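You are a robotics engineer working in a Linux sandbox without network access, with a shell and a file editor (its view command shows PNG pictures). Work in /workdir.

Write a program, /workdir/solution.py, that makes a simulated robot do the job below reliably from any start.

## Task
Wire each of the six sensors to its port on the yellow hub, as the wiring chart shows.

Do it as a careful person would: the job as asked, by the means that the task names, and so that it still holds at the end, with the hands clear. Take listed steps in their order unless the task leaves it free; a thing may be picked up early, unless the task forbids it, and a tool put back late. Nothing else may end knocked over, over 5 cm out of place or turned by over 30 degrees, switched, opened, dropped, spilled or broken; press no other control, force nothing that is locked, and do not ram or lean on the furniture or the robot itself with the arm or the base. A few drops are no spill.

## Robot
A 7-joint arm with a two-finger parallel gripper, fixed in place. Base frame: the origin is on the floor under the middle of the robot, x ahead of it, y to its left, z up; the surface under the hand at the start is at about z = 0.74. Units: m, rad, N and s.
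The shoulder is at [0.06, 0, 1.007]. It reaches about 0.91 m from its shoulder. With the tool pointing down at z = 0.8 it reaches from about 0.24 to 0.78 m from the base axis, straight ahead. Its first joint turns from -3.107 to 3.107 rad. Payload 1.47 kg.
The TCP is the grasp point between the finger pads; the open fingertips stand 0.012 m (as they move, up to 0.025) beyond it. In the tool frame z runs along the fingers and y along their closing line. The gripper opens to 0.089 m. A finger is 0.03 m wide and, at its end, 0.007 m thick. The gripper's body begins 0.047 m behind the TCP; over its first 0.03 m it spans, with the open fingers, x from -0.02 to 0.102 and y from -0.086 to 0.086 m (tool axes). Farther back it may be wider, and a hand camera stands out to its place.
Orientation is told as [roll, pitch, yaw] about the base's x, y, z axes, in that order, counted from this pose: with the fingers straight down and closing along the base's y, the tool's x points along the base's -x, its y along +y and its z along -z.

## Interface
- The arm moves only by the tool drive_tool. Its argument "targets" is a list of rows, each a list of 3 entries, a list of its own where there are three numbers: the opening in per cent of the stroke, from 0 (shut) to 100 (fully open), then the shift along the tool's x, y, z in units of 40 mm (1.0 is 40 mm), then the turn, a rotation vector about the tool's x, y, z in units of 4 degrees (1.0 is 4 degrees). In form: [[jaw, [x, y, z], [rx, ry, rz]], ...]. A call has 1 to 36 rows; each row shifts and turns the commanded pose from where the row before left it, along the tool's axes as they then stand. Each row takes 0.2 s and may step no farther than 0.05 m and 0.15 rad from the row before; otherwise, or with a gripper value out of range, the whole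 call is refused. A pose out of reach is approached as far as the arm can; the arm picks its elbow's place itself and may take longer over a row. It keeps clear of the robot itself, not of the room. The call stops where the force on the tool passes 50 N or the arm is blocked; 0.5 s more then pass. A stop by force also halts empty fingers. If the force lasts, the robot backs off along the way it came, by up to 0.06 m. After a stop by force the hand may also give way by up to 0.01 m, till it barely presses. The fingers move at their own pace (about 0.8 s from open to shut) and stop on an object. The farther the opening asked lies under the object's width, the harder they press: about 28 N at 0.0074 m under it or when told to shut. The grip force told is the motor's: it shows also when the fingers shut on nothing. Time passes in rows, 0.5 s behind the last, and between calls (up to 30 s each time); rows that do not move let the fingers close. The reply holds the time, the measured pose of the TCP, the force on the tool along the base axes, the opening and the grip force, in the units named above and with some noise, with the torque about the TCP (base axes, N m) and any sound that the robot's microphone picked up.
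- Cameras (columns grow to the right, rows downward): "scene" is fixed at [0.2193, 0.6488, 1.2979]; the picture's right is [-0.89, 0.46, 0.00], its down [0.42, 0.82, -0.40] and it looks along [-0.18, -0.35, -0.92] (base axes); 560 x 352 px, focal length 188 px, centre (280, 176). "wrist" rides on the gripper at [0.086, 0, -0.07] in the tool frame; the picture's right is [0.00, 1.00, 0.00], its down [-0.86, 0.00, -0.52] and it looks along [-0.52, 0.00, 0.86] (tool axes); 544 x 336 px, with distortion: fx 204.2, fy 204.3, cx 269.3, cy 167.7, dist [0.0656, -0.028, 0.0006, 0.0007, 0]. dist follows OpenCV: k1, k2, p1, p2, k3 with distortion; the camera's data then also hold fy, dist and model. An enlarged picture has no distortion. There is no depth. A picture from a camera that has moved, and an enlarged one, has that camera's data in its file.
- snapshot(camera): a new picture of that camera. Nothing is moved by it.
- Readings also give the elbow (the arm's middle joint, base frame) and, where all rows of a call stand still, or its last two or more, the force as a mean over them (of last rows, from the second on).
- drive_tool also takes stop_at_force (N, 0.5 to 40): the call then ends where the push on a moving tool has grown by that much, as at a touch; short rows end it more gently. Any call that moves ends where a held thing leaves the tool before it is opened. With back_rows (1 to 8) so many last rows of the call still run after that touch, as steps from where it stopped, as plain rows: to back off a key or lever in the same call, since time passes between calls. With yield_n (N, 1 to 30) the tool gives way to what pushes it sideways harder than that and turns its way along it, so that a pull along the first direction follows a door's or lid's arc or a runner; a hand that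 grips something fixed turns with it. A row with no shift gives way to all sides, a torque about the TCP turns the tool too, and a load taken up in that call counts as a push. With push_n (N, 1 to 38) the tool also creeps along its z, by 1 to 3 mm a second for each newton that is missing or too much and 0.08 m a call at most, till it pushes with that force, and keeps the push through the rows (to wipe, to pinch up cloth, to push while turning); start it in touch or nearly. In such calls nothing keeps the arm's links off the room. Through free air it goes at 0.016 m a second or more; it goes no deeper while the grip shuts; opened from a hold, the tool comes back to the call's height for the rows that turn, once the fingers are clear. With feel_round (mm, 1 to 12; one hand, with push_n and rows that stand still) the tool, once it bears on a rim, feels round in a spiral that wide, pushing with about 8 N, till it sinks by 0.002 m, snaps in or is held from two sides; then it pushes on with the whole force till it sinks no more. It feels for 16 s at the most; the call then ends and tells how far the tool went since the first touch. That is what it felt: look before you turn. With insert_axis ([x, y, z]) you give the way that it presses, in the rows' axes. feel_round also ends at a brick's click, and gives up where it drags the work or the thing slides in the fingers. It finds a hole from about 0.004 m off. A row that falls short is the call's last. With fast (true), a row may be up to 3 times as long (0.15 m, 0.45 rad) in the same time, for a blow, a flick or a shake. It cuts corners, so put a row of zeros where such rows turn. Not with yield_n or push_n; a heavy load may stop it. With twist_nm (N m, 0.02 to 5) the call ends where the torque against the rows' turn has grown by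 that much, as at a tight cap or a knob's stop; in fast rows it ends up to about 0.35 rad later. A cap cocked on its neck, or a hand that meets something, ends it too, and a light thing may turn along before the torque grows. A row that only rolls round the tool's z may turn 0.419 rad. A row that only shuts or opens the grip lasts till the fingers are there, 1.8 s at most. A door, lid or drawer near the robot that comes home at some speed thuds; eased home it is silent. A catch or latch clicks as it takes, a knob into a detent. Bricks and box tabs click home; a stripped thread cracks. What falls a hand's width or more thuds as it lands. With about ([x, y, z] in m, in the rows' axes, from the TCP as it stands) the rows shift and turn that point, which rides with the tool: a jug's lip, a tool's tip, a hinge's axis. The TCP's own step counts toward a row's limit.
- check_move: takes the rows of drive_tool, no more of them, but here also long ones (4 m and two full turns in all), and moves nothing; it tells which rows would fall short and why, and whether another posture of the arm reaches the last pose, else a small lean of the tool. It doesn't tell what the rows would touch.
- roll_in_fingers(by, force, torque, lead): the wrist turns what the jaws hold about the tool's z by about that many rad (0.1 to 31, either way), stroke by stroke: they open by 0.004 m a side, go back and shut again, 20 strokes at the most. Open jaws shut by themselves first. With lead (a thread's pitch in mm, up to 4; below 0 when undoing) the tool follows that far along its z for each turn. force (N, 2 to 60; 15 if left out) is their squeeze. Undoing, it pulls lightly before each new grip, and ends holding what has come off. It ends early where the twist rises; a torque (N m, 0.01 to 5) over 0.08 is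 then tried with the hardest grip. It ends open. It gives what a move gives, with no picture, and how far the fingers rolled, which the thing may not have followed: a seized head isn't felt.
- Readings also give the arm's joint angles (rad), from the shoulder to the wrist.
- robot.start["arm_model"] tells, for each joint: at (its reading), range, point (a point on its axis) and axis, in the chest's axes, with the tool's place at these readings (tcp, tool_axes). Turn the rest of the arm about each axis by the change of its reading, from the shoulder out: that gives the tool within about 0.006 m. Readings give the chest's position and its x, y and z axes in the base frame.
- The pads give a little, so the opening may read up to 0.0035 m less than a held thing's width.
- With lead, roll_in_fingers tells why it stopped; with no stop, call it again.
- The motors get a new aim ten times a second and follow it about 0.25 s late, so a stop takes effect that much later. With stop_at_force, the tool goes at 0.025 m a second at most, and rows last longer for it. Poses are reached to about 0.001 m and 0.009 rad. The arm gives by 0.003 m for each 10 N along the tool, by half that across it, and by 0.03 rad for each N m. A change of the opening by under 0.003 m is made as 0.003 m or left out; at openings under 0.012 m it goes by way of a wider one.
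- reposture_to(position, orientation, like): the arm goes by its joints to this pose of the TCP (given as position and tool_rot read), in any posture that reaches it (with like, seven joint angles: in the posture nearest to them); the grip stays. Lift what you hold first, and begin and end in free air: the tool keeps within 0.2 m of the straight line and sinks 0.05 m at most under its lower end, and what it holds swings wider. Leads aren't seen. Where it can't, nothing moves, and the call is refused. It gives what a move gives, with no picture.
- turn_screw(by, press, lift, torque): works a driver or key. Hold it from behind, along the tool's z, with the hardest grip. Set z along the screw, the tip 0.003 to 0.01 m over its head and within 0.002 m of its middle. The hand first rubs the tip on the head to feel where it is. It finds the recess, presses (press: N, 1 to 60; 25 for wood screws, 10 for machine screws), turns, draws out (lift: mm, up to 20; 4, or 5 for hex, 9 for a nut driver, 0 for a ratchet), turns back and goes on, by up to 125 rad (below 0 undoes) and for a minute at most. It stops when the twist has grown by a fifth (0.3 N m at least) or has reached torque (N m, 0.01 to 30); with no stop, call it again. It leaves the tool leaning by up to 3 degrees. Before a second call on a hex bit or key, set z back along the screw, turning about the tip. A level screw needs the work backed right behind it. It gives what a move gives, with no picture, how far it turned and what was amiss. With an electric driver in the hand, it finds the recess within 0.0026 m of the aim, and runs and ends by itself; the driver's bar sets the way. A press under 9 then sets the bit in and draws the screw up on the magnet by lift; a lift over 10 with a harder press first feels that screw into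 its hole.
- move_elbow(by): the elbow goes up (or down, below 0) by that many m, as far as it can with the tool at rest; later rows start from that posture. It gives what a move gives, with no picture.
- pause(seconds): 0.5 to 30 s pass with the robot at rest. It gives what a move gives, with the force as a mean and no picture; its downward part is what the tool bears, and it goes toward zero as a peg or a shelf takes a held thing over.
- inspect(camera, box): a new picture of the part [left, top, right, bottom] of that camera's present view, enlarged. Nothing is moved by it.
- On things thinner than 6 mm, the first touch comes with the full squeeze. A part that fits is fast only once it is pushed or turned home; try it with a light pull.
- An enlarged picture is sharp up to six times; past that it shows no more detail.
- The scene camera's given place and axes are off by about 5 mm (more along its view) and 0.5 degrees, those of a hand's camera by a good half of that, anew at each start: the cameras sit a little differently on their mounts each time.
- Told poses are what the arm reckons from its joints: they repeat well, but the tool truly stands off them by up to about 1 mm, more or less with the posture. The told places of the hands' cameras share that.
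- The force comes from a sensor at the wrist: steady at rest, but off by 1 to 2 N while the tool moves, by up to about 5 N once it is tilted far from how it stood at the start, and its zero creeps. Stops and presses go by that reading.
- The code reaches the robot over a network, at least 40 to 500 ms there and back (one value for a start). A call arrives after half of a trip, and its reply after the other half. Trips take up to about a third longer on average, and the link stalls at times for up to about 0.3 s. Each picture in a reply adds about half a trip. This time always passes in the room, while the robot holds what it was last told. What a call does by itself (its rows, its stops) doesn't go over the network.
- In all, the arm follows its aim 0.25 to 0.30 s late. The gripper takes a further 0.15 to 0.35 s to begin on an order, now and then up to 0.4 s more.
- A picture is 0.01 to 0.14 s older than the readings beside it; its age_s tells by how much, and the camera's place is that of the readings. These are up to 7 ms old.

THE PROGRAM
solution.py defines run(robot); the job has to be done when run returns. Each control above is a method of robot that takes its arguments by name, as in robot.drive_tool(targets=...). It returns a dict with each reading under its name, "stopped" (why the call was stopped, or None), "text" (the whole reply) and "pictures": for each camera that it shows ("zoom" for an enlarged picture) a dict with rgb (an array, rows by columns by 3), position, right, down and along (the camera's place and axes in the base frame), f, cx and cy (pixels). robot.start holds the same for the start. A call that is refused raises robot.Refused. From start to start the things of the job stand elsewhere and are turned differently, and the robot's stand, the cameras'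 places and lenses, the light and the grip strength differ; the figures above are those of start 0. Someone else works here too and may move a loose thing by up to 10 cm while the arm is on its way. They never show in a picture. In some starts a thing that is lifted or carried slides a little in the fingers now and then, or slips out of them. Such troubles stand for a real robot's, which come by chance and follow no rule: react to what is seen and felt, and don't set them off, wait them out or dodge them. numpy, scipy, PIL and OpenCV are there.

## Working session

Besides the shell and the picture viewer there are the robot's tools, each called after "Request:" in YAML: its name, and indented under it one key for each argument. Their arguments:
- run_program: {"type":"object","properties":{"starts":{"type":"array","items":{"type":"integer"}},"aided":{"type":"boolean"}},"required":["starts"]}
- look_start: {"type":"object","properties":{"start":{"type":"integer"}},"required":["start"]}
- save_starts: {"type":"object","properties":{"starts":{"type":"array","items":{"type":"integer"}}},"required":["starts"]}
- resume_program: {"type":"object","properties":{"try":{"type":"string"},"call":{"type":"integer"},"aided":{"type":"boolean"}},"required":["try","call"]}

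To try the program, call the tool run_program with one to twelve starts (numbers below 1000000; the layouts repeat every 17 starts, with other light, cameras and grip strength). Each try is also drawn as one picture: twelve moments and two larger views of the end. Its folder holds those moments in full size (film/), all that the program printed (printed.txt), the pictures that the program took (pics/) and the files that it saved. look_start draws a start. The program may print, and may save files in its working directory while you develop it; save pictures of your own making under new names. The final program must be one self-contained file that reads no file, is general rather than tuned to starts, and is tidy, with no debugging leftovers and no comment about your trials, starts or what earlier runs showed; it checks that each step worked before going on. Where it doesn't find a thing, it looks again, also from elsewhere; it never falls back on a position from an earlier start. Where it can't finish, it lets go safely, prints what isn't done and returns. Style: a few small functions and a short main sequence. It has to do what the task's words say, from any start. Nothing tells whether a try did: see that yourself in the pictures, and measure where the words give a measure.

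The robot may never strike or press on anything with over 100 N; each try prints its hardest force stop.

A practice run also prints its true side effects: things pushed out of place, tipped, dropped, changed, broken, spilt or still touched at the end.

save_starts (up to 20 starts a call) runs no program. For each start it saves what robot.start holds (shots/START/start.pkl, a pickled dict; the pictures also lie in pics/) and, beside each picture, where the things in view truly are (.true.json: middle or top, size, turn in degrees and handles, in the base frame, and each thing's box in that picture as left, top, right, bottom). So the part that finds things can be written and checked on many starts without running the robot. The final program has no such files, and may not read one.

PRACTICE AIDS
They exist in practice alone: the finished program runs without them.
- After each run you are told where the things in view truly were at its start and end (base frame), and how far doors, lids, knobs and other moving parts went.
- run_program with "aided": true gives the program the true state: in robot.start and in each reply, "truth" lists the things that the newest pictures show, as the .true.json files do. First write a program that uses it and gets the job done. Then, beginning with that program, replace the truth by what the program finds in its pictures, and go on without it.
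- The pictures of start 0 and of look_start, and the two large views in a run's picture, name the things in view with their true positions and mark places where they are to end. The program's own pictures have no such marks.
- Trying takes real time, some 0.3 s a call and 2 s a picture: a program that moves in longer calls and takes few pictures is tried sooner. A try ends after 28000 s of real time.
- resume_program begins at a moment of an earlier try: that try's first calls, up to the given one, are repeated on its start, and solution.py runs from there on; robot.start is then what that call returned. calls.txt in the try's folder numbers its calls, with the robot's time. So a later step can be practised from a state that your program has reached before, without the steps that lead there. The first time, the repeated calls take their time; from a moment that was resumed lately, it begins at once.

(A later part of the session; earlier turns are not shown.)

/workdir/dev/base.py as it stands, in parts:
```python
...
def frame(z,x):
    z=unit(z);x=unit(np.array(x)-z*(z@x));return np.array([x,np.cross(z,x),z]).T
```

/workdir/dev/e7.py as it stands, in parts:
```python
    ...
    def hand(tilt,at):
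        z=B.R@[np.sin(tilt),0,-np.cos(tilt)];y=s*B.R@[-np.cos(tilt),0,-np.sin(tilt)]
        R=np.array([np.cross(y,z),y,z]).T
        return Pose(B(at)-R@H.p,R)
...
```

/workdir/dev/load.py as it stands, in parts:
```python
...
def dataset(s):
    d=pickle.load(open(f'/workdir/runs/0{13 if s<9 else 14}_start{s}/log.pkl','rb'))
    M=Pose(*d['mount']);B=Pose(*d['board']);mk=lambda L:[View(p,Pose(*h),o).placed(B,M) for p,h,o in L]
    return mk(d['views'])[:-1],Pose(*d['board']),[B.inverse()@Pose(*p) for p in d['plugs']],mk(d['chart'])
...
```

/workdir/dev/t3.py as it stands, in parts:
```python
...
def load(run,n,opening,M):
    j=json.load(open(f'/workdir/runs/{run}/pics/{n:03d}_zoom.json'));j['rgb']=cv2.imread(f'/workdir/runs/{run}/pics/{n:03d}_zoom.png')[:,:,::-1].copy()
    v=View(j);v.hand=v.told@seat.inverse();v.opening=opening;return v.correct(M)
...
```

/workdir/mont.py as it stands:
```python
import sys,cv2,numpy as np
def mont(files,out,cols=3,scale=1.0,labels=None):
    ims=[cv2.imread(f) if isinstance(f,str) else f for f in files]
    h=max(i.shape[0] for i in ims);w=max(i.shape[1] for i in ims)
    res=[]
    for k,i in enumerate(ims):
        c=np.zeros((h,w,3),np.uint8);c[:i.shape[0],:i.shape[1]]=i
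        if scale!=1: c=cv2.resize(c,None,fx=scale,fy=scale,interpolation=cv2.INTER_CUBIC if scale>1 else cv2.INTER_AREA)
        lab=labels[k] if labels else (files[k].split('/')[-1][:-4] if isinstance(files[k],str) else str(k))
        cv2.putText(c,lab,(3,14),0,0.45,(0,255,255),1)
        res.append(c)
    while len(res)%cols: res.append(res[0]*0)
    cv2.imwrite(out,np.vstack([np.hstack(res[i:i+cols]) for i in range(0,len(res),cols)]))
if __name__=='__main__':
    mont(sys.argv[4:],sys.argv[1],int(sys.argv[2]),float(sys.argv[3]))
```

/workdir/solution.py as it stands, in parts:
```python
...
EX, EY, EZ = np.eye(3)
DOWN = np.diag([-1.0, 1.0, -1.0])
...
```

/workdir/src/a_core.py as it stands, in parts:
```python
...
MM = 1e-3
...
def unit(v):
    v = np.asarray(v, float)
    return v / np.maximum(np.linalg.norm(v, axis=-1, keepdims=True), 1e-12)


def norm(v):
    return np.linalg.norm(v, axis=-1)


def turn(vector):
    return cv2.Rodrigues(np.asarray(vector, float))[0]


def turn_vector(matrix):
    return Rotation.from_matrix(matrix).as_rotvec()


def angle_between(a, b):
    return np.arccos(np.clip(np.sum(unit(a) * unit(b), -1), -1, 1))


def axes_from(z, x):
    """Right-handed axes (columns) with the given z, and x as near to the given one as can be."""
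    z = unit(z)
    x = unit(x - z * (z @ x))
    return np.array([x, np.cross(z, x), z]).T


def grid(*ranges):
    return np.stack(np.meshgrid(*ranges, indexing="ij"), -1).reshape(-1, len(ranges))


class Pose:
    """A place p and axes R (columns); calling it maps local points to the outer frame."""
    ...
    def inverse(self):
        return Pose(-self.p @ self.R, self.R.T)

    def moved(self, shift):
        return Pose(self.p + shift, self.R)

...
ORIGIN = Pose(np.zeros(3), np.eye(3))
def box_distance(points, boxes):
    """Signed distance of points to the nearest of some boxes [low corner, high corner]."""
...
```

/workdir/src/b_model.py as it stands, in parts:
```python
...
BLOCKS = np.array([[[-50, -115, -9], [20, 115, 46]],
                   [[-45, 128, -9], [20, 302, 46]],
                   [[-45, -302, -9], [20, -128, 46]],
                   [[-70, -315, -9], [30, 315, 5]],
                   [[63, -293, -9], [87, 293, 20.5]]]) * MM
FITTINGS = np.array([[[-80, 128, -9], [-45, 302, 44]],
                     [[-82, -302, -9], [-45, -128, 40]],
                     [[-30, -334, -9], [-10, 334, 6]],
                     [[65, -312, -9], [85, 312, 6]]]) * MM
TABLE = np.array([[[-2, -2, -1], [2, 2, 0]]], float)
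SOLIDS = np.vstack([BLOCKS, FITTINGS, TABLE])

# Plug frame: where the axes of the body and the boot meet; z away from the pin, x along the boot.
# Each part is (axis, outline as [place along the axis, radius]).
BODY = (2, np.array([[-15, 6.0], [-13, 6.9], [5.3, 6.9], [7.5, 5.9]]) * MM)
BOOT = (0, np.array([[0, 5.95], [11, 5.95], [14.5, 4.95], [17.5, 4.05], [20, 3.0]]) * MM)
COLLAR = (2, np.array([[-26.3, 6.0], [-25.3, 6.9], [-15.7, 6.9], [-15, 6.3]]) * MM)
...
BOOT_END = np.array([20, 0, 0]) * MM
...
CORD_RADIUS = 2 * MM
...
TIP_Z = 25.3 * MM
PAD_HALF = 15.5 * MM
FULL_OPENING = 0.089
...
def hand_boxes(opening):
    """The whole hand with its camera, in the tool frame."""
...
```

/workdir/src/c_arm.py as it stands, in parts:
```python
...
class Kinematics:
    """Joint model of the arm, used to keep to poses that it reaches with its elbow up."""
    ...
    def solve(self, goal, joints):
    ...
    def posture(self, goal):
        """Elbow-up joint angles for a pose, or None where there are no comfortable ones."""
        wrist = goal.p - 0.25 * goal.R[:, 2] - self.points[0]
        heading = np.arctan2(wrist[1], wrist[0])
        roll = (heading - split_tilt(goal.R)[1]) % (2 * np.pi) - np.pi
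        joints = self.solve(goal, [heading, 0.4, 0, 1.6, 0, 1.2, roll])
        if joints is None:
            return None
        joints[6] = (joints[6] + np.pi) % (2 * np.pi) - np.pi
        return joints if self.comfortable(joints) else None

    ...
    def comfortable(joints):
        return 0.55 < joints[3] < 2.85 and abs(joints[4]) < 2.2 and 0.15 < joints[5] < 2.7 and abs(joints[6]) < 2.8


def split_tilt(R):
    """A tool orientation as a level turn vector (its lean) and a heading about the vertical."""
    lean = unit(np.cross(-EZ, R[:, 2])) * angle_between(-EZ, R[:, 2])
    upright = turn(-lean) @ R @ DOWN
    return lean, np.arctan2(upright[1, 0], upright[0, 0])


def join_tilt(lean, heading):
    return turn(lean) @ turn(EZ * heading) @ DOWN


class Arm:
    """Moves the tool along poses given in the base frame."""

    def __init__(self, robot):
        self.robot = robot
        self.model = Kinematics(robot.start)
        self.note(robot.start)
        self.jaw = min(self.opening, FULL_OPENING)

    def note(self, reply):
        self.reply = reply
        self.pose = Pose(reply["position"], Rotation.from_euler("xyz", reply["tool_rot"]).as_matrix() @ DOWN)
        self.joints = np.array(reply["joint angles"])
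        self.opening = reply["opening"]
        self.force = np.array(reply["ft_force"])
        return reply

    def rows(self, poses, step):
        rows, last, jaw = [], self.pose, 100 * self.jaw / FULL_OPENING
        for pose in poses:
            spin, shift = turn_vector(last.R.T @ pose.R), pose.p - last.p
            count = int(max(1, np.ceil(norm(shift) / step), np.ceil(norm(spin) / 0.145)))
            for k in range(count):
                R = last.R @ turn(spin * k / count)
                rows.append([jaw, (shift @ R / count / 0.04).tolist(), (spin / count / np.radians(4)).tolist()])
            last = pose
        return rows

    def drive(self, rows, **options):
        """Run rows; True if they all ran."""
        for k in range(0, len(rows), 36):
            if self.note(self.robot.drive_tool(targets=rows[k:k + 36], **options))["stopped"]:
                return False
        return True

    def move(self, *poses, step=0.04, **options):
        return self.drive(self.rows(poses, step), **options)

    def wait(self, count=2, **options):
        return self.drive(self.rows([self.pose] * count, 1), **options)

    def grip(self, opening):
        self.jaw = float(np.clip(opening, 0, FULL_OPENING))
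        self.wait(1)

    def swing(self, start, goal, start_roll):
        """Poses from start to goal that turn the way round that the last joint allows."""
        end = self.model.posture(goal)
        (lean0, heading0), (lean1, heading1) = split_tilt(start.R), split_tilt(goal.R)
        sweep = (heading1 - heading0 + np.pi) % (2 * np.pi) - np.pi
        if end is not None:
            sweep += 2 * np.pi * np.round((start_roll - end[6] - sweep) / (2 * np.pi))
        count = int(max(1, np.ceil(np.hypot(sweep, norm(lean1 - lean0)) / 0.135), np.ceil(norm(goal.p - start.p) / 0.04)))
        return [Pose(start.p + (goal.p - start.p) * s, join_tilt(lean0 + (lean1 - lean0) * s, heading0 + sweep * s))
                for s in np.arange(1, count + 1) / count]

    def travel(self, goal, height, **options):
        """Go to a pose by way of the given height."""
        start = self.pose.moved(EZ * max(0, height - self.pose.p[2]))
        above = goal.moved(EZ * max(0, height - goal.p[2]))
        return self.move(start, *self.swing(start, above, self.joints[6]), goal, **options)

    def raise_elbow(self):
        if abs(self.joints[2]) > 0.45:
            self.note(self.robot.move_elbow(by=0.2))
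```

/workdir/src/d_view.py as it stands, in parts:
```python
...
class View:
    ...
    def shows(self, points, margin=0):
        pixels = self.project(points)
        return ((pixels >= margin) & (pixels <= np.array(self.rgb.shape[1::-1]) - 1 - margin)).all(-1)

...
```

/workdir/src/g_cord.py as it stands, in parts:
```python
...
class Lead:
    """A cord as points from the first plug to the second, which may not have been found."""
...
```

View /workdir/v/o.png

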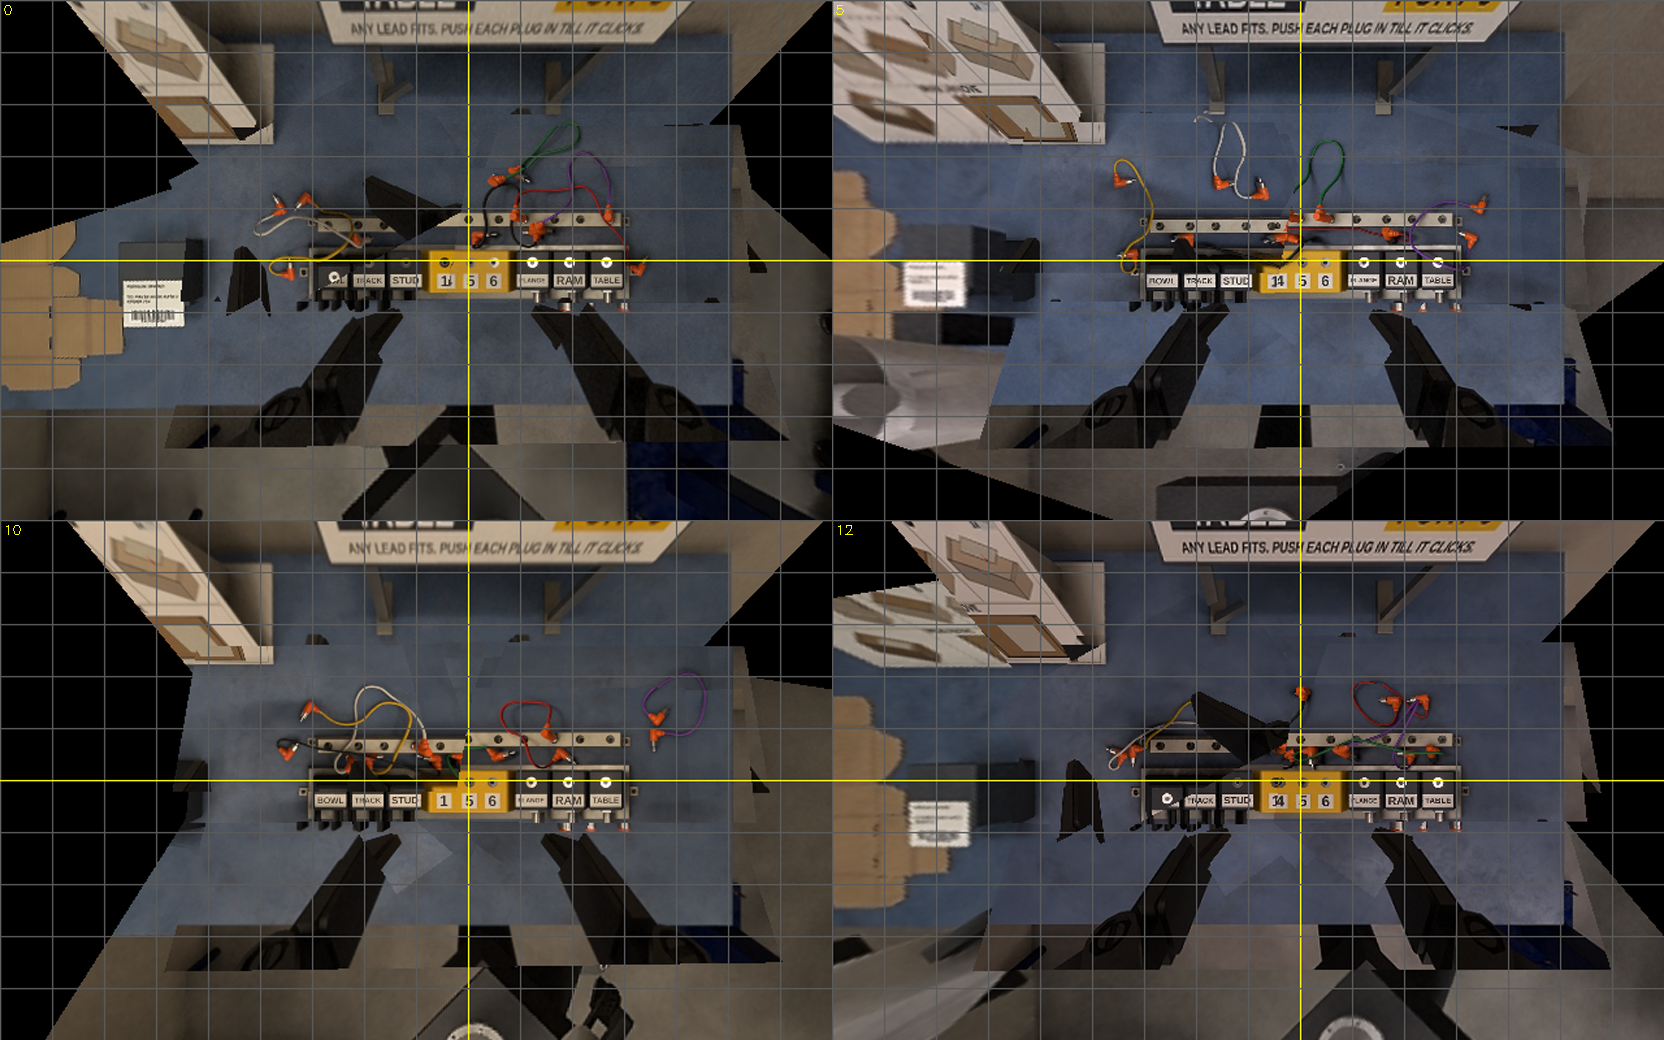

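```bash
cd /workdir; cat > dev/t14.py <<'E'
exec(open('/workdir/dev/load.py').read())
st=pickle.load(open('/workdir/shots/5/start.pkl','rb'));K=Kinematics(st);print(st['arm_model']['range'])
for z in (.766,.85,.95,1.05):
  for pitch in (0,.15,.3,.6):
    out=[]
    for r in np.arange(.6,.95,.005):
        g=Pose([r,0,z],turn(EZ*np.pi)@DOWN@turn(EY*pitch));j=K.solve(g,[0,.4,0,1.6,0,1.2,0])
        if j is not None: out.append((r,j[3]))
    out=np.array(out);print(z,pitch,[round(out[out[:,1]>t,0].max(),3) for t in(.55,.4,.25,0)])
for s in range(17):
    d=pickle.load(open(f'/workdir/runs/0{13 if s<9 else 14}_start{s}/log.pkl','rb'));B=Pose(*d['board'])
    r=sorted(round(norm(p[0][:2]-[.06,0])+.06,2) for p in d['plugs'])
    print(s,B.inverse()([.06,0,0])[:2].round(3),np.array(r[-4:]))
E
python3 dev/t14.py
```

```text
[[-3.05433, 3.05433], [-2.02458, 2.05949], [-3.05433, 3.05433], [-0.05236, 3.15905], [-3.05433, 3.05433], [-1.65806, 3.10669], [-3.05433, 3.05433]]
0.766 0 [np.float64(0.78), np.float64(0.785), np.float64(0.785), np.float64(0.785)]
0.766 0.15 [np.float64(0.815), np.float64(0.82), np.float64(0.82), np.float64(0.82)]
0.766 0.3 [np.float64(0.85), np.float64(0.85), np.float64(0.85), np.float64(0.85)]
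0.766 0.6 [np.float64(0.9), np.float64(0.905), np.float64(0.905), np.float64(0.905)]
0.85 0 [np.float64(0.775), np.float64(0.775), np.float64(0.775), np.float64(0.775)]
0.85 0.15 [np.float64(0.81), np.float64(0.815), np.float64(0.815), np.float64(0.815)]
0.85 0.3 [np.float64(0.85), np.float64(0.85), np.float64(0.85), np.float64(0.85)]
0.85 0.6 [np.float64(0.905), np.float64(0.91), np.float64(0.91), np.float64(0.91)]
0.95 0 [np.float64(0.75), np.float64(0.755), np.float64(0.755), np.float64(0.755)]
0.95 0.15 [np.float64(0.79), np.float64(0.795), np.float64(0.795), np.float64(0.795)]
0.95 0.3 [np.float64(0.83), np.float64(0.835), np.float64(0.835), np.float64(0.835)]
0.95 0.6 [np.float64(0.9), np.float64(0.9), np.float64(0.9), np.float64(0.9)]
1.05 0 [np.float64(0.71), np.float64(0.715), np.float64(0.715), np.float64(0.715)]
1.05 0.15 [np.float64(0.755), np.float64(0.755), np.float64(0.755), np.float64(0.755)]
1.05 0.3 [np.float64(0.795), np.float64(0.8), np.float64(0.8), np.float64(0.8)]
1.05 0.6 [np.float64(0.875), np.float64(0.875), np.float64(0.875), np.float64(0.875)]
0 [-0.558 -0.041] [0.76 0.79 0.83 0.83]
1 [-0.563 -0.008] [0.82 0.83 0.83 0.85]
2 [-0.492 -0.1  ] [0.66 0.72 0.72 0.76]
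3 [-0.56   0.057] [0.81 0.82 0.82 0.85]
4 [-0.611  0.007] [0.81 0.84 0.85 0.9 ]
5 [-0.541  0.051] [0.75 0.76 0.81 0.81]
6 [-0.508  0.043] [0.73 0.74 0.77 0.8 ]
7 [-0.541  0.001] [0.74 0.75 0.76 0.76]
8 [-0.491 -0.151] [0.73 0.73 0.8  0.81]
9 [-0.492 -0.049] [0.71 0.72 0.73 0.75]
10 [-0.509 -0.006] [0.72 0.75 0.78 0.78]
11 [-0.491  0.   ] [0.73 0.73 0.73 0.73]
12 [-0.505 -0.107] [0.73 0.74 0.78 0.78]
13 [-0.511  0.093] [0.8  0.81 0.81 0.85]
14 [-0.592  0.05 ] [0.8  0.82 0.83 0.89]
15 [-0.507  0.143] [0.78 0.8  0.81 0.83]
16 [-0.49  -0.099] [0.68 0.7  0.73 0.84]
```

```bash
cd /workdir; python3 - <<'E'
s=open('src/b_model.py').read()
s=s.replace('''SOLIDS = np.vstack([BLOCKS, FITTINGS, TABLE])
''','''SOLIDS = np.vstack([BLOCKS, FITTINGS, TABLE])
# Room taken by the chart's stand, a second stand and a box.
FURNITURE = np.array([[[275, -240, 0], [500, 240, 500]],
                      [[220, 370, 0], [500, 800, 400]],
                      [[-110, 505, 0], [60, 800, 100]]]) * MM
''')
open('src/b_model.py','w').write(s)
s=open('src/c_arm.py').read()
a=s.index('class Arm:')
s=s[:a]+'''class Arm:
    """Moves the tool along poses given in a working frame."""

    def __init__(self, robot):
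        self.robot, self.frame = robot, ORIGIN
        self.model = Kinematics(robot.start)
        self.note(robot.start)
        self.jaw = min(self.opening, FULL_OPENING)

    def note(self, reply):
        self.reply = reply
        self.told = Pose(reply["position"], Rotation.from_euler("xyz", reply["tool_rot"]).as_matrix() @ DOWN)
        self.joints = np.array(reply["joint angles"])
        self.opening = reply["opening"]
        self.force = np.array(reply["ft_force"])
        return reply

    @property
    def pose(self):
        return self.frame.inverse() @ self.told

    def posture(self, pose):
        return self.model.posture(self.frame @ pose)

    def reaches(self, *poses):
        return all(self.posture(pose) is not None for pose in poses)

    def rows(self, poses, step):
        rows, last, jaw = [], self.pose, 100 * self.jaw / FULL_OPENING
        for pose in poses:
            spin, shift = turn_vector(last.R.T @ pose.R), pose.p - last.p
            count = int(max(1, np.ceil(norm(shift) / step), np.ceil(norm(spin) / 0.145)))
            for k in range(count):
                R = last.R @ turn(spin * k / count)
                rows.append([jaw, (shift @ R / count / 0.04).tolist(), (spin / count / np.radians(4)).tolist()])
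            last = pose
        return rows

    def drive(self, rows, **options):
        """Run rows; True if they all ran."""
        for k in range(0, len(rows), 36):
            if self.note(self.robot.drive_tool(targets=rows[k:k + 36], **options))["stopped"]:
                return False
        return True

    def move(self, *poses, step=0.045, **options):
        return self.drive(self.rows(poses, step), **options)

    def shift(self, vector, **options):
        return self.move(self.pose.moved(vector), **options)

    def grip(self, opening):
        self.jaw = float(np.clip(opening, 0, FULL_OPENING))
        self.move(self.pose)

    def route(self, *goals):
        """Poses from here through the goals that turn the way round that the last joint allows."""
        poses, start, roll = [], self.pose, self.joints[6]
        for goal in goals:
            (lean0, heading0), (lean1, heading1) = split_tilt(start.R), split_tilt(goal.R)
            sweep, end = wrap(heading1 - heading0), self.posture(goal)
            if end is not None:
                sweep += 2 * np.pi * np.round((roll - end[6] - sweep) / (2 * np.pi))
            count = int(max(1, np.ceil(np.hypot(sweep, norm(lean1 - lean0)) / 0.135), np.ceil(norm(goal.p - start.p) / 0.045)))
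            poses += [Pose(start.p + (goal.p - start.p) * s, join_tilt(lean0 + (lean1 - lean0) * s, heading0 + sweep * s))
                      for s in np.arange(1, count + 1) / count]
            start, roll = goal, roll - sweep if end is None else end[6]
        return poses

    def travel(self, goal, height, **options):
        """Go to a pose by way of the given height."""
        goals = [pose.moved(EZ * (height - pose.p[2])) for pose in (self.pose, goal) if pose.p[2] < height - MM]
        return self.move(*self.route(*goals, goal), **options)

    def raise_elbow(self):
        if abs(self.joints[2]) > 0.45:
            self.note(self.robot.move_elbow(by=0.2))
'''
s=s.replace('''        roll = (heading - split_tilt(goal.R)[1]) % (2 * np.pi) - np.pi
''','''        if norm(wrist) > 0.8:
            return None
        roll = wrap(heading - split_tilt(goal.R)[1] + np.pi)
''').replace('joints[6] = (joints[6] + np.pi) % (2 * np.pi) - np.pi','joints[6] = wrap(joints[6])')
open('src/c_arm.py','w').write(s)
s=open('src/a_core.py').read()
s=s.replace('''def angle_between''','''def wrap(angle):
    return (angle + np.pi) % (2 * np.pi) - np.pi


def angle_between''')
open('src/a_core.py','w').write(s)
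E
python3 - <<'E'
exec(open('/workdir/dev/load.py').read())
st=pickle.load(open('/workdir/shots/5/start.pkl','rb'));K=Kinematics(st)
print(K.points,K.tool.p)
g=Pose([.775,0,.766],turn(EZ*np.pi)@DOWN);print(K.posture(g),norm(g.p-0.25*g.R[:,2]-K.points[0]))
for h in (0,1,2,3,-1,-2):
  g=Pose([.6,0.1,.8],turn(EZ*h)@DOWN);t=time.time();print(h,K.posture(g),time.time()-t)
g=Pose([.3,0.1,.77],turn(EZ*2)@DOWN);print(K.posture(g))
E
```

```text
[[ 0.0599  0.      1.0071]
 [ 0.0599  0.      1.0071]
 [ 0.031   0.2009  1.2184]
 [ 0.0698  0.178   1.2455]
 [ 0.3271 -0.0408  1.3413]
 [ 0.3271 -0.0408  1.3413]
 [ 0.3795 -0.096   1.2443]] [ 0.3795 -0.096   1.0945]
[ 0.0001  1.1936  0.      0.7522 -0.0002  1.1954  0.0001] 0.7151553817178474
0 None 0.0007271766662597656
1 [ 0.1832  0.4799  0.      1.9056 -0.0001  0.756   2.3248] 0.0006804466247558594
2 [ 0.1832  0.4797  0.      1.9058 -0.0001  0.7559  1.3249] 0.0006885528564453125
3 [ 0.1832  0.4796  0.      1.9061 -0.0001  0.7559  0.3248] 0.000698089599609375
-1 [ 0.183   0.4797  0.      1.9058 -0.0001  0.756  -1.9585] 0.0006575584411621094
-2 [ 0.183   0.4796  0.      1.906  -0.0001  0.7559 -0.9585] 0.0006749629974365234
None
```

```bash
cd /workdir; python3 - <<'E'
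exec(open('/workdir/dev/load.py').read())
st=pickle.load(open('/workdir/shots/5/start.pkl','rb'));K=Kinematics(st)
for z in (.766,.9,1.05,1.2):
  for r in (.28,.32,.36,.42,.6):
    g=Pose([r,0,z],turn(EZ*np.pi)@DOWN);j=K.solve(g,[0,.4,0,1.6,0,1.2,0]);print(z,r,None if j is None else j[[1,3,5]],end=' | ')
  print()
E
```

```text
0.766 0.28 [-0.3805  3.1249  0.3971] | 0.766 0.32 [-0.2147  2.9902  0.366 ] | 0.766 0.36 [-0.086   2.8557  0.3718] | 0.766 0.42 [0.078  2.6496 0.4139] | 0.766 0.6 [0.5228 1.9547 0.6639] | 
0.9 0.28 [-0.901   2.9344  1.1081] | 0.9 0.32 [-0.6906  2.8318  1.0003] | 0.9 0.36 [-0.5107  2.7193  0.9329] | 0.9 0.42 [-0.2797  2.5349  0.8863] | 0.9 0.6 [0.2965 1.8615 0.9835] | 
1.05 0.28 [-0.9151  2.5096  1.547 ] | 1.05 0.32 [-0.7635  2.4384  1.4665] | 1.05 0.36 [-0.6166  2.3524  1.4057] | 1.05 0.42 [-0.405   2.1993  1.3472] | 1.05 0.6 [0.2124 1.54   1.3891] | 
1.2 0.28 [-0.7226  1.9605  1.9036] | 1.2 0.32 [-0.6064  1.8976  1.8502] | 1.2 0.36 [-0.4865  1.8192  1.8088] | 1.2 0.42 [-0.2993  1.6694  1.7714] | 1.2 0.6 [0.4456 0.7492 1.9465] | 
```

```bash
cd /workdir; sed -i 's/return 0.55 < joints\[3\] < 2.85/return 0.6 < joints[3] < 3.0/' src/c_arm.py; cat > src/h_plan.py <<'E'


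# ---------------------------------------------------------------- choosing grasps

PLUG_BALLS = np.array([[0, 0, 1, 7], [0, 0, -6, 7], [0, 0, -13, 7], [0, 0, -20, 7], [0, 0, -28, 3], [0, 0, -32.5, 3],
                       [9, 0, 0, 4.5], [13, 0, 0, 4.5], [17, 0, 0, 4]]) * MM
ROOM = np.vstack([BLOCKS, FITTINGS, TABLE - [0, 0, MM], FURNITURE])
BOOT_HOLD = PAD_HALF + 8.1 * MM


def plug_balls(plug):
    return np.c_[plug(PLUG_BALLS[:, :3]), PLUG_BALLS[:, 3]]


def box_outline(boxes):
    """Points on the edges and faces of boxes, closer together on small ones."""
    points = []
    for low, high in boxes:
        counts = np.clip(np.ceil((high - low) / (16 * MM)).astype(int) + 1, 2, 4)
        cells = grid(*[np.linspace(0, 1, count) for count in counts])
        points.append(low + cells[((cells == 0) | (cells == 1)).sum(1) >= 2] * (high - low))
    return np.vstack(points)


def room_clearance(places, turns, opening):
    """How far the hand stays from the fixed things at each of some poses."""
    points = (places[:, None] + box_outline(hand_boxes(opening)) @ turns.transpose(0, 2, 1)).astype(np.float32)
    near = [box for box in ROOM if (box[0] < points.max((0, 1)) + 0.01).all() and (box[1] > points.min((0, 1)) - 0.01).all()]
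    return box_distance(points, np.array(near, np.float32)).min(1)


def touched(places, turns, boxes, balls):
    """For each pose of the hand and each ball, how much the ball is in the way of some boxes on the hand (0 to 1)."""
    local = ((balls[None, :, :3] - places[:, None]) @ turns).astype(np.float32)
    return np.clip((balls[:, 3] + 1.5 * MM - box_distance(local, boxes.astype(np.float32))) / (3 * MM), 0, 1)


class Scene:
    """The plugs and leads that a round of views shows."""

    def __init__(self, views, plugs, leads):
        self.views, self.plugs, self.leads = views, plugs, leads

    def obstacles(self, near, reach, without=None, skipped=()):
        """Balls for the plugs and cords round a place, with a weight that tells how bad it is to touch each."""
        balls = [np.c_[plug_balls(plug), np.full(len(PLUG_BALLS), 2.0)] for plug in self.plugs if plug is not without]
        for lead in self.leads:
            sure = np.convolve(lead.clarity, np.ones(5) / 5, "same") > 0.1
            sure[list(skipped) if lead is without else []] = False
            balls.append(np.c_[lead.cord[sure], np.tile([CORD_RADIUS, 0.35], (sure.sum(), 1))])
        balls = np.vstack(balls + [np.zeros((0, 5))])
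        return balls[norm(balls[:, :3] - near) < reach]


class Grasp:
    """A pose and an opening from which the fingers close on a plug, or on the cord at one of its points."""

    def __init__(self, cost, hand, opening, width, plug=None, index=None):
        self.cost, self.hand, self.opening, self.width, self.plug, self.index = cost, hand, opening, width, plug, index


def best_hand(arm, hands, costs, opening, balls, foreign):
    """The cheapest of some poses of the hand that is in reach and free, with its cost."""
    places, turns = np.array([hand.p for hand in hands]), np.array([hand.R for hand in hands])
    lean = np.arccos(np.clip(-turns[:, 2, 2], -1, 1))
    costs = np.where(lean < 0.8, costs + 1.2 * lean ** 2, np.inf)
    free = np.isfinite(costs)
    if free.any():
        costs[free] = np.where(room_clearance(places[free], turns[free], opening) > 1.5 * MM, costs[free], np.inf)
    free = np.nonzero(np.isfinite(costs))[0]
    jaws = np.array([[[-PAD_HALF, -opening / 2, -45 * MM], [PAD_HALF, opening / 2, TIP_Z]]])
    costs[free] += touched(places[free], turns[free], hand_boxes(opening), balls) @ balls[:, 4]
    costs[free] += touched(places[free], turns[free], jaws, foreign) @ foreign[:, 4]
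    for k in np.argsort(costs)[:len(free)]:
        if costs[k] < 6 and arm.reaches(hands[k], hands[k].moved(-0.06 * hands[k].R[:, 2])):
            return costs[k], hands[k]
    return np.inf, None


def hand_on(thing, roll, pitch, held_at):
    """The hand turned against a thing from the straight hold, so that the thing's origin is at a place in the tool frame."""
    R = thing.R @ turn(EX * roll) @ DOWN @ turn(EY * pitch)
    return Pose(thing.p - R @ held_at, R)


def plug_grasp(arm, scene, lead, plug):
    """The best grasp from which a plug can be put in: by its body if it stands, else by its boot."""
    balls = scene.obstacles(plug.p, 0.17, plug)
    foreign = balls[(cdist(balls[:, :3], lead.cord).min(1) > 0.1 * MM) | (norm(balls[:, :3] - plug(BOOT_END)) > 0.03)]
    upright = np.arctan2(-plug.R[2, 1], plug.R[2, 2])
    grasps = []
    for opening in (15 * MM, 22 * MM):
        hands, costs = [], []
        for lean, pitch, depth in grid([0, -0.15, 0.15, -0.35, 0.35, -0.6, 0.6], np.linspace(-0.45, 0.45, 7), [8, 6.2, 5.4, 4.6]):
            roll = wrap(upright + lean)
            if abs(roll) < 1.95:
                hands.append(hand_on(plug, roll, pitch, [BOOT_HOLD, 0, TIP_Z - (depth - 13 * np.sin(pitch)) * MM]))
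                costs.append(0.3 + 2 * pitch ** 2 + 0.25 * max(0, 6.2 - depth) ** 2 + 0.3 * (opening < 0.02) + max(0, abs(roll) - 1.6))
        if hands:
            grasps.append(Grasp(*best_hand(arm, hands, np.array(costs), opening, balls, foreign), opening, 8 * MM, plug))
    for opening in (21 * MM, 28 * MM) if plug.R[2, 2] > 0.4 else ():
        choices = grid([0, -0.25, 0.25], np.linspace(-0.45, 0.45, 7), [0, 8, -8], [12, 6])
        hands = [hand_on(plug, roll, pitch, [x * MM, 0, TIP_Z - depth * MM]) for roll, pitch, x, depth in choices]
        costs = choices ** 2 @ [8, 2, 0.003, -0.004] + 0.58 + 0.3 * (opening < 0.025)
        grasps.append(Grasp(*best_hand(arm, hands, costs, opening, balls, foreign), opening, 13.8 * MM, plug))
    return min(grasps, key=lambda grasp: grasp.cost, default=Grasp(np.inf, None, 0, 0))


def cord_grasp(arm, scene, lead, wish):
    """The best pinch on a cord; wish gives a cost for each of its points."""
    best, opening = Grasp(np.inf, None, 0, 0), 16 * MM
    sure = np.convolve(lead.clarity, np.ones(5) / 5, "same")
    wish = wish + 3 * np.clip(0.5 - sure, 0, 1) + 0.3 * np.clip(6 - box_distance(lead.cord, SOLIDS) / MM, 0, 4)
    for k in sorted(range(4, len(lead.cord) - 4, 2), key=lambda k: wish[k]):
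        along = unit(lead.cord[k + 2] - lead.cord[k - 2])
        if wish[k] + 0.2 > best.cost or abs(along[2]) > 0.75 or sure[k] < 0.25:
            continue
        hands, costs = [], []
        for side, roll, pitch, depth in grid([1, -1], [0, -0.3, 0.3], [0, -0.3, 0.3, -0.6, 0.6], [7, 4, 2, 1]):
            spot = Pose(lead.cord[k], axes_from(EZ, side * along))
            hands.append(hand_on(spot, roll, pitch, [-np.sign(pitch) * 11 * MM * (depth < 5), 0, TIP_Z - depth * MM]))
            costs.append(wish[k] + along[2] ** 2 + 0.06 * max(0, 5 - depth) ** 2)
        balls = scene.obstacles(lead.cord[k], 0.17)
        foreign = scene.obstacles(lead.cord[k], 0.06, lead, range(max(0, k - 5), min(len(lead.cord), k + 6)))
        grasp = Grasp(*best_hand(arm, hands, np.array(costs), opening, balls, foreign), opening, 2 * CORD_RADIUS, index=k)
        best = min(best, grasp, key=lambda g: g.cost)
    return best
E
cat >> dev/load.py <<'E'
def scene_of(s):
    V,B,PL,C=dataset(s)
    leads=[Lead(c,[Pose(*p) for p in ps],cord,cl) for c,ps,cord,cl in pickle.load(open(f'/workdir/dev/leads{s}.pkl','rb'))]
    class R: start=pickle.load(open(f'/workdir/shots/{s}/start.pkl','rb'))
    arm=Arm(R);arm.frame=B
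    return arm,Scene(V,[p for l in leads for p in l.plugs],sorted(leads,key=lambda l:l.colour))
E
cat > dev/t15.py <<'E'
exec(open('/workdir/dev/load.py').read())
for s in [int(a) for a in sys.argv[1:]]:
    arm,S=scene_of(s);t=time.time();out=[];tc=0
    for l in S.leads:
        G=[plug_grasp(arm,S,l,p) for p in l.plugs];t1=time.time();c=cord_grasp(arm,S,l,np.zeros(len(l.cord)));tc+=time.time()-t1
        out.append(COLOURS[l.colour][0]+':'+','.join('-' if g.hand is None else ('B' if g.width>.01 else '')+'%.1f'%g.cost for g in G)+',c%.1f'%c.cost)
    print(s,'%.1f/%.1f'%(time.time()-t-tc,tc),'  '.join(out))
E
python3 dev/t15.py 0 1 2 3 4 5 6 7 8 > /tmp/a.txt & python3 dev/t15.py 9 10 11 12 13 14 15 16 >/tmp/b.txt; wait; cat /tmp/a.txt /tmp/b.txt
```

```text
0 2.0/2.4 y:-,-,c0.0  w:-,-,c0.1  b:-,-,c0.0  g:0.3,-,c0.2  r:-,0.4,c0.1  p:0.4,0.3,c0.0
1 1.4/2.7 y:-,-,c0.1  w:-,c0.6  b:-,3.1,c0.1  g:-,-,c0.1  r:-,-,c0.2  p:2.6,0.6,c0.1
2 2.2/2.2 y:0.4,0.4,c0.0  w:0.5,0.6,c0.2  b:B0.0,2.0,c0.2  g:-,-,c0.2  r:-,-,c0.1  p:-,-,c0.1
3 1.8/1.6 y:1.2,0.3,c0.1  w:0.4,-,c0.2  b:-,-,c0.0  g:0.5,-,c0.2  r:-,-,c0.5  p:-,1.1,c0.0
4 2.4/4.6 y:-,-,c0.2  w:-,-,c0.1  b:-,-,c0.1  g:-,-,c0.1  r:0.5,-,c0.2  p:-,0.4,c0.1
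5 2.2/2.4 y:-,-,c0.2  w:-,-,c0.3  b:-,-,c0.1  g:0.3,0.4,c0.1  r:0.8,-,c0.0  p:-,-,c0.2
6 1.5/1.8 y:0.6,0.4,c0.2  w:0.4,-,c0.1  b:-,-,c0.1  g:0.3,0.3,c0.2  r:-,-,c0.1  p:0.3,-,c0.2
7 1.6/2.8 y:4.0,-,c0.2  w:1.0,-,c0.1  b:-,-,c0.1  g:-,1.5,c0.4  r:-,1.4,c0.2  p:0.3,-,c0.1
8 1.9/3.7 y:-,1.3,cinf  w:-,B0.4,c0.1  b:3.6,-,c0.2  g:4.5,-,c0.1  r:0.4,0.8,c0.2  p:-,-,c0.0
9 2.2/1.2 y:3.1,0.6,c0.2  w:0.5,-,c0.4  b:-,B0.3,c0.1  g:-,B0.2,c0.2  r:5.2,-,c0.2  p:0.3,B0.0,c0.2
10 2.0/1.7 y:0.4,-,c0.0  w:B1.0,B0.3,c0.2  b:-,-,c0.1  g:-,-,c0.2  r:-,0.4,c0.1  p:1.7,1.1,c0.2
11 1.6/1.2 y:0.3,-,c0.1  w:0.4,-,c0.2  b:-,-,c0.1  g:3.9,1.2,c0.2  r:B0.5,-,c0.2  p:-,0.5,c0.0
12 2.0/1.9 y:0.4,-,c0.0  w:0.4,3.4,c0.0  b:0.3,-,c0.0  g:-,0.5,c0.2  r:2.5,-,c0.1  p:1.0,-,c0.0
13 1.5/2.0 y:-,-,c0.2  w:-,-,c0.0  b:0.4,-,c0.1  g:-,0.7,c0.2  r:-,0.4,c0.2  p:0.5,-,c0.1
14 2.1/3.8 y:-,-,c0.4  w:-,-,c0.0  b:-,0.5,c0.2  g:0.4,-,c0.2  r:-,-,c0.0  p:-,-,c0.2
15 1.5/2.2 y:-,-,c0.2  w:0.5,-,c0.1  b:-,-,c0.1  g:-,-,c0.2  r:5.0,-,c0.2  p:-,-,c0.1
16 1.9/3.3 y:-,-,c0.2  w:B0.0,B0.1,c0.2  b:1.2,-,c0.1  g:-,0.5,c0.1  r:-,0.4,c0.2  p:-,-,c0.7
```

```bash
cd /workdir; sed -i 's/ and 0.15 < joints\[5\] < 2.7 and abs(joints\[6\]) < 2.8/ and 0.15 < joints[5] < 2.7/' src/c_arm.py; python3 - <<'E'
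exec(open('/workdir/dev/load.py').read())
arm,S=scene_of(5);l=S.leads[3]
for p in l.plugs:
    h=hand_on(p,0,0,[0,0,TIP_Z-.012]);print(p.p,p.R[:,2],p.R[:,0],room_clearance(h.p[None],h.R[None],.028),arm.posture(h))
    g=plug_grasp(arm,S,l,p);print(g.cost,g.width,g.opening)
E
python3 dev/t15.py 0 1 2 3 4 5 6 7 8 > /tmp/a.txt & python3 dev/t15.py 9 10 11 12 13 14 15 16 >/tmp/b.txt; wait; cat /tmp/a.txt /tmp/b.txt | sed 's/,c0\.[0-9]//g'
```

```text
[ 0.0747 -0.0771  0.038 ] [-0.0432 -0.0225  0.9988] [0.9989 0.0166 0.0435] [0.0051] [-0.2161  0.703   0.      1.5686  0.0423  0.8312  2.8818]
0.0068434208171465 0.013800000000000002 0.028
[ 0.0748 -0.0231  0.0382] [-0.0435  0.0135  0.999 ] [0.9986 0.0301 0.0431] [0.0054] [-0.1185  0.6699  0.      1.6272 -0.0117  0.7979  3.0026]
0.006747870408652835 0.013800000000000002 0.028
0 1.8/2.3 y:-,-  w:-,-  b:-,-  g:0.3,-  r:-,0.3  p:0.4,0.3
1 1.3/2.6 y:-,-  w:-  b:-,3.1  g:-,-  r:-,-  p:2.6,0.6
2 2.1/2.0 y:0.4,0.4  w:0.5,0.6  b:B0.0,1.9  g:-,-  r:-,-  p:-,-
3 1.6/1.5 y:1.2,0.3  w:0.3,-  b:-,-  g:0.5,-  r:2.9,-  p:-,1.1
4 2.1/4.3 y:-,-  w:-,-  b:-,-  g:-,-  r:B0.0,-  p:-,0.4
5 1.9/1.9 y:-,-  w:-,1.4  b:-,-  g:B0.0,B0.0  r:0.8,-  p:-,-
6 1.3/1.7 y:0.6,0.4  w:0.4,-  b:-,-  g:0.3,0.3  r:-,-  p:0.3,-
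7 1.3/2.3 y:4.0,-  w:1.0,-  b:-,-  g:-,1.0  r:-,1.4  p:0.3,-
8 1.7/3.2 y:-,1.3,cinf  w:-,B0.4  b:3.6,0.3  g:4.3,-  r:B0.0,0.8  p:-,-
9 2.1/1.1 y:3.1,0.6  w:0.5,-  b:-,B0.0  g:-,B0.2  r:3.6,-  p:0.3,B0.0
10 1.7/1.6 y:0.4,-  w:B1.0,B0.1  b:-,-  g:-,-  r:-,B0.0  p:1.7,1.1
11 1.6/1.1 y:0.3,-  w:0.3,-  b:-,-  g:3.9,0.5  r:B0.3,-  p:-,0.5
12 1.7/1.7 y:0.4,-  w:0.4,3.4  b:0.3,-  g:-,0.5  r:2.5,-  p:1.0,-
13 1.3/1.7 y:-,-  w:-,-  b:B0.0,-  g:-,0.7  r:-,0.3  p:0.5,-
14 1.6/3.6 y:-,-  w:-,-  b:-,B0.0  g:0.3,-  r:-,-  p:-,-
15 1.3/1.9 y:-,-  w:0.4,-  b:-,-  g:-,-  r:5.0,-  p:-,-
16 1.8/2.6 y:-,-  w:B0.0,B0.1  b:1.2,-  g:1.0,0.5  r:-,0.4  p:-,-
```

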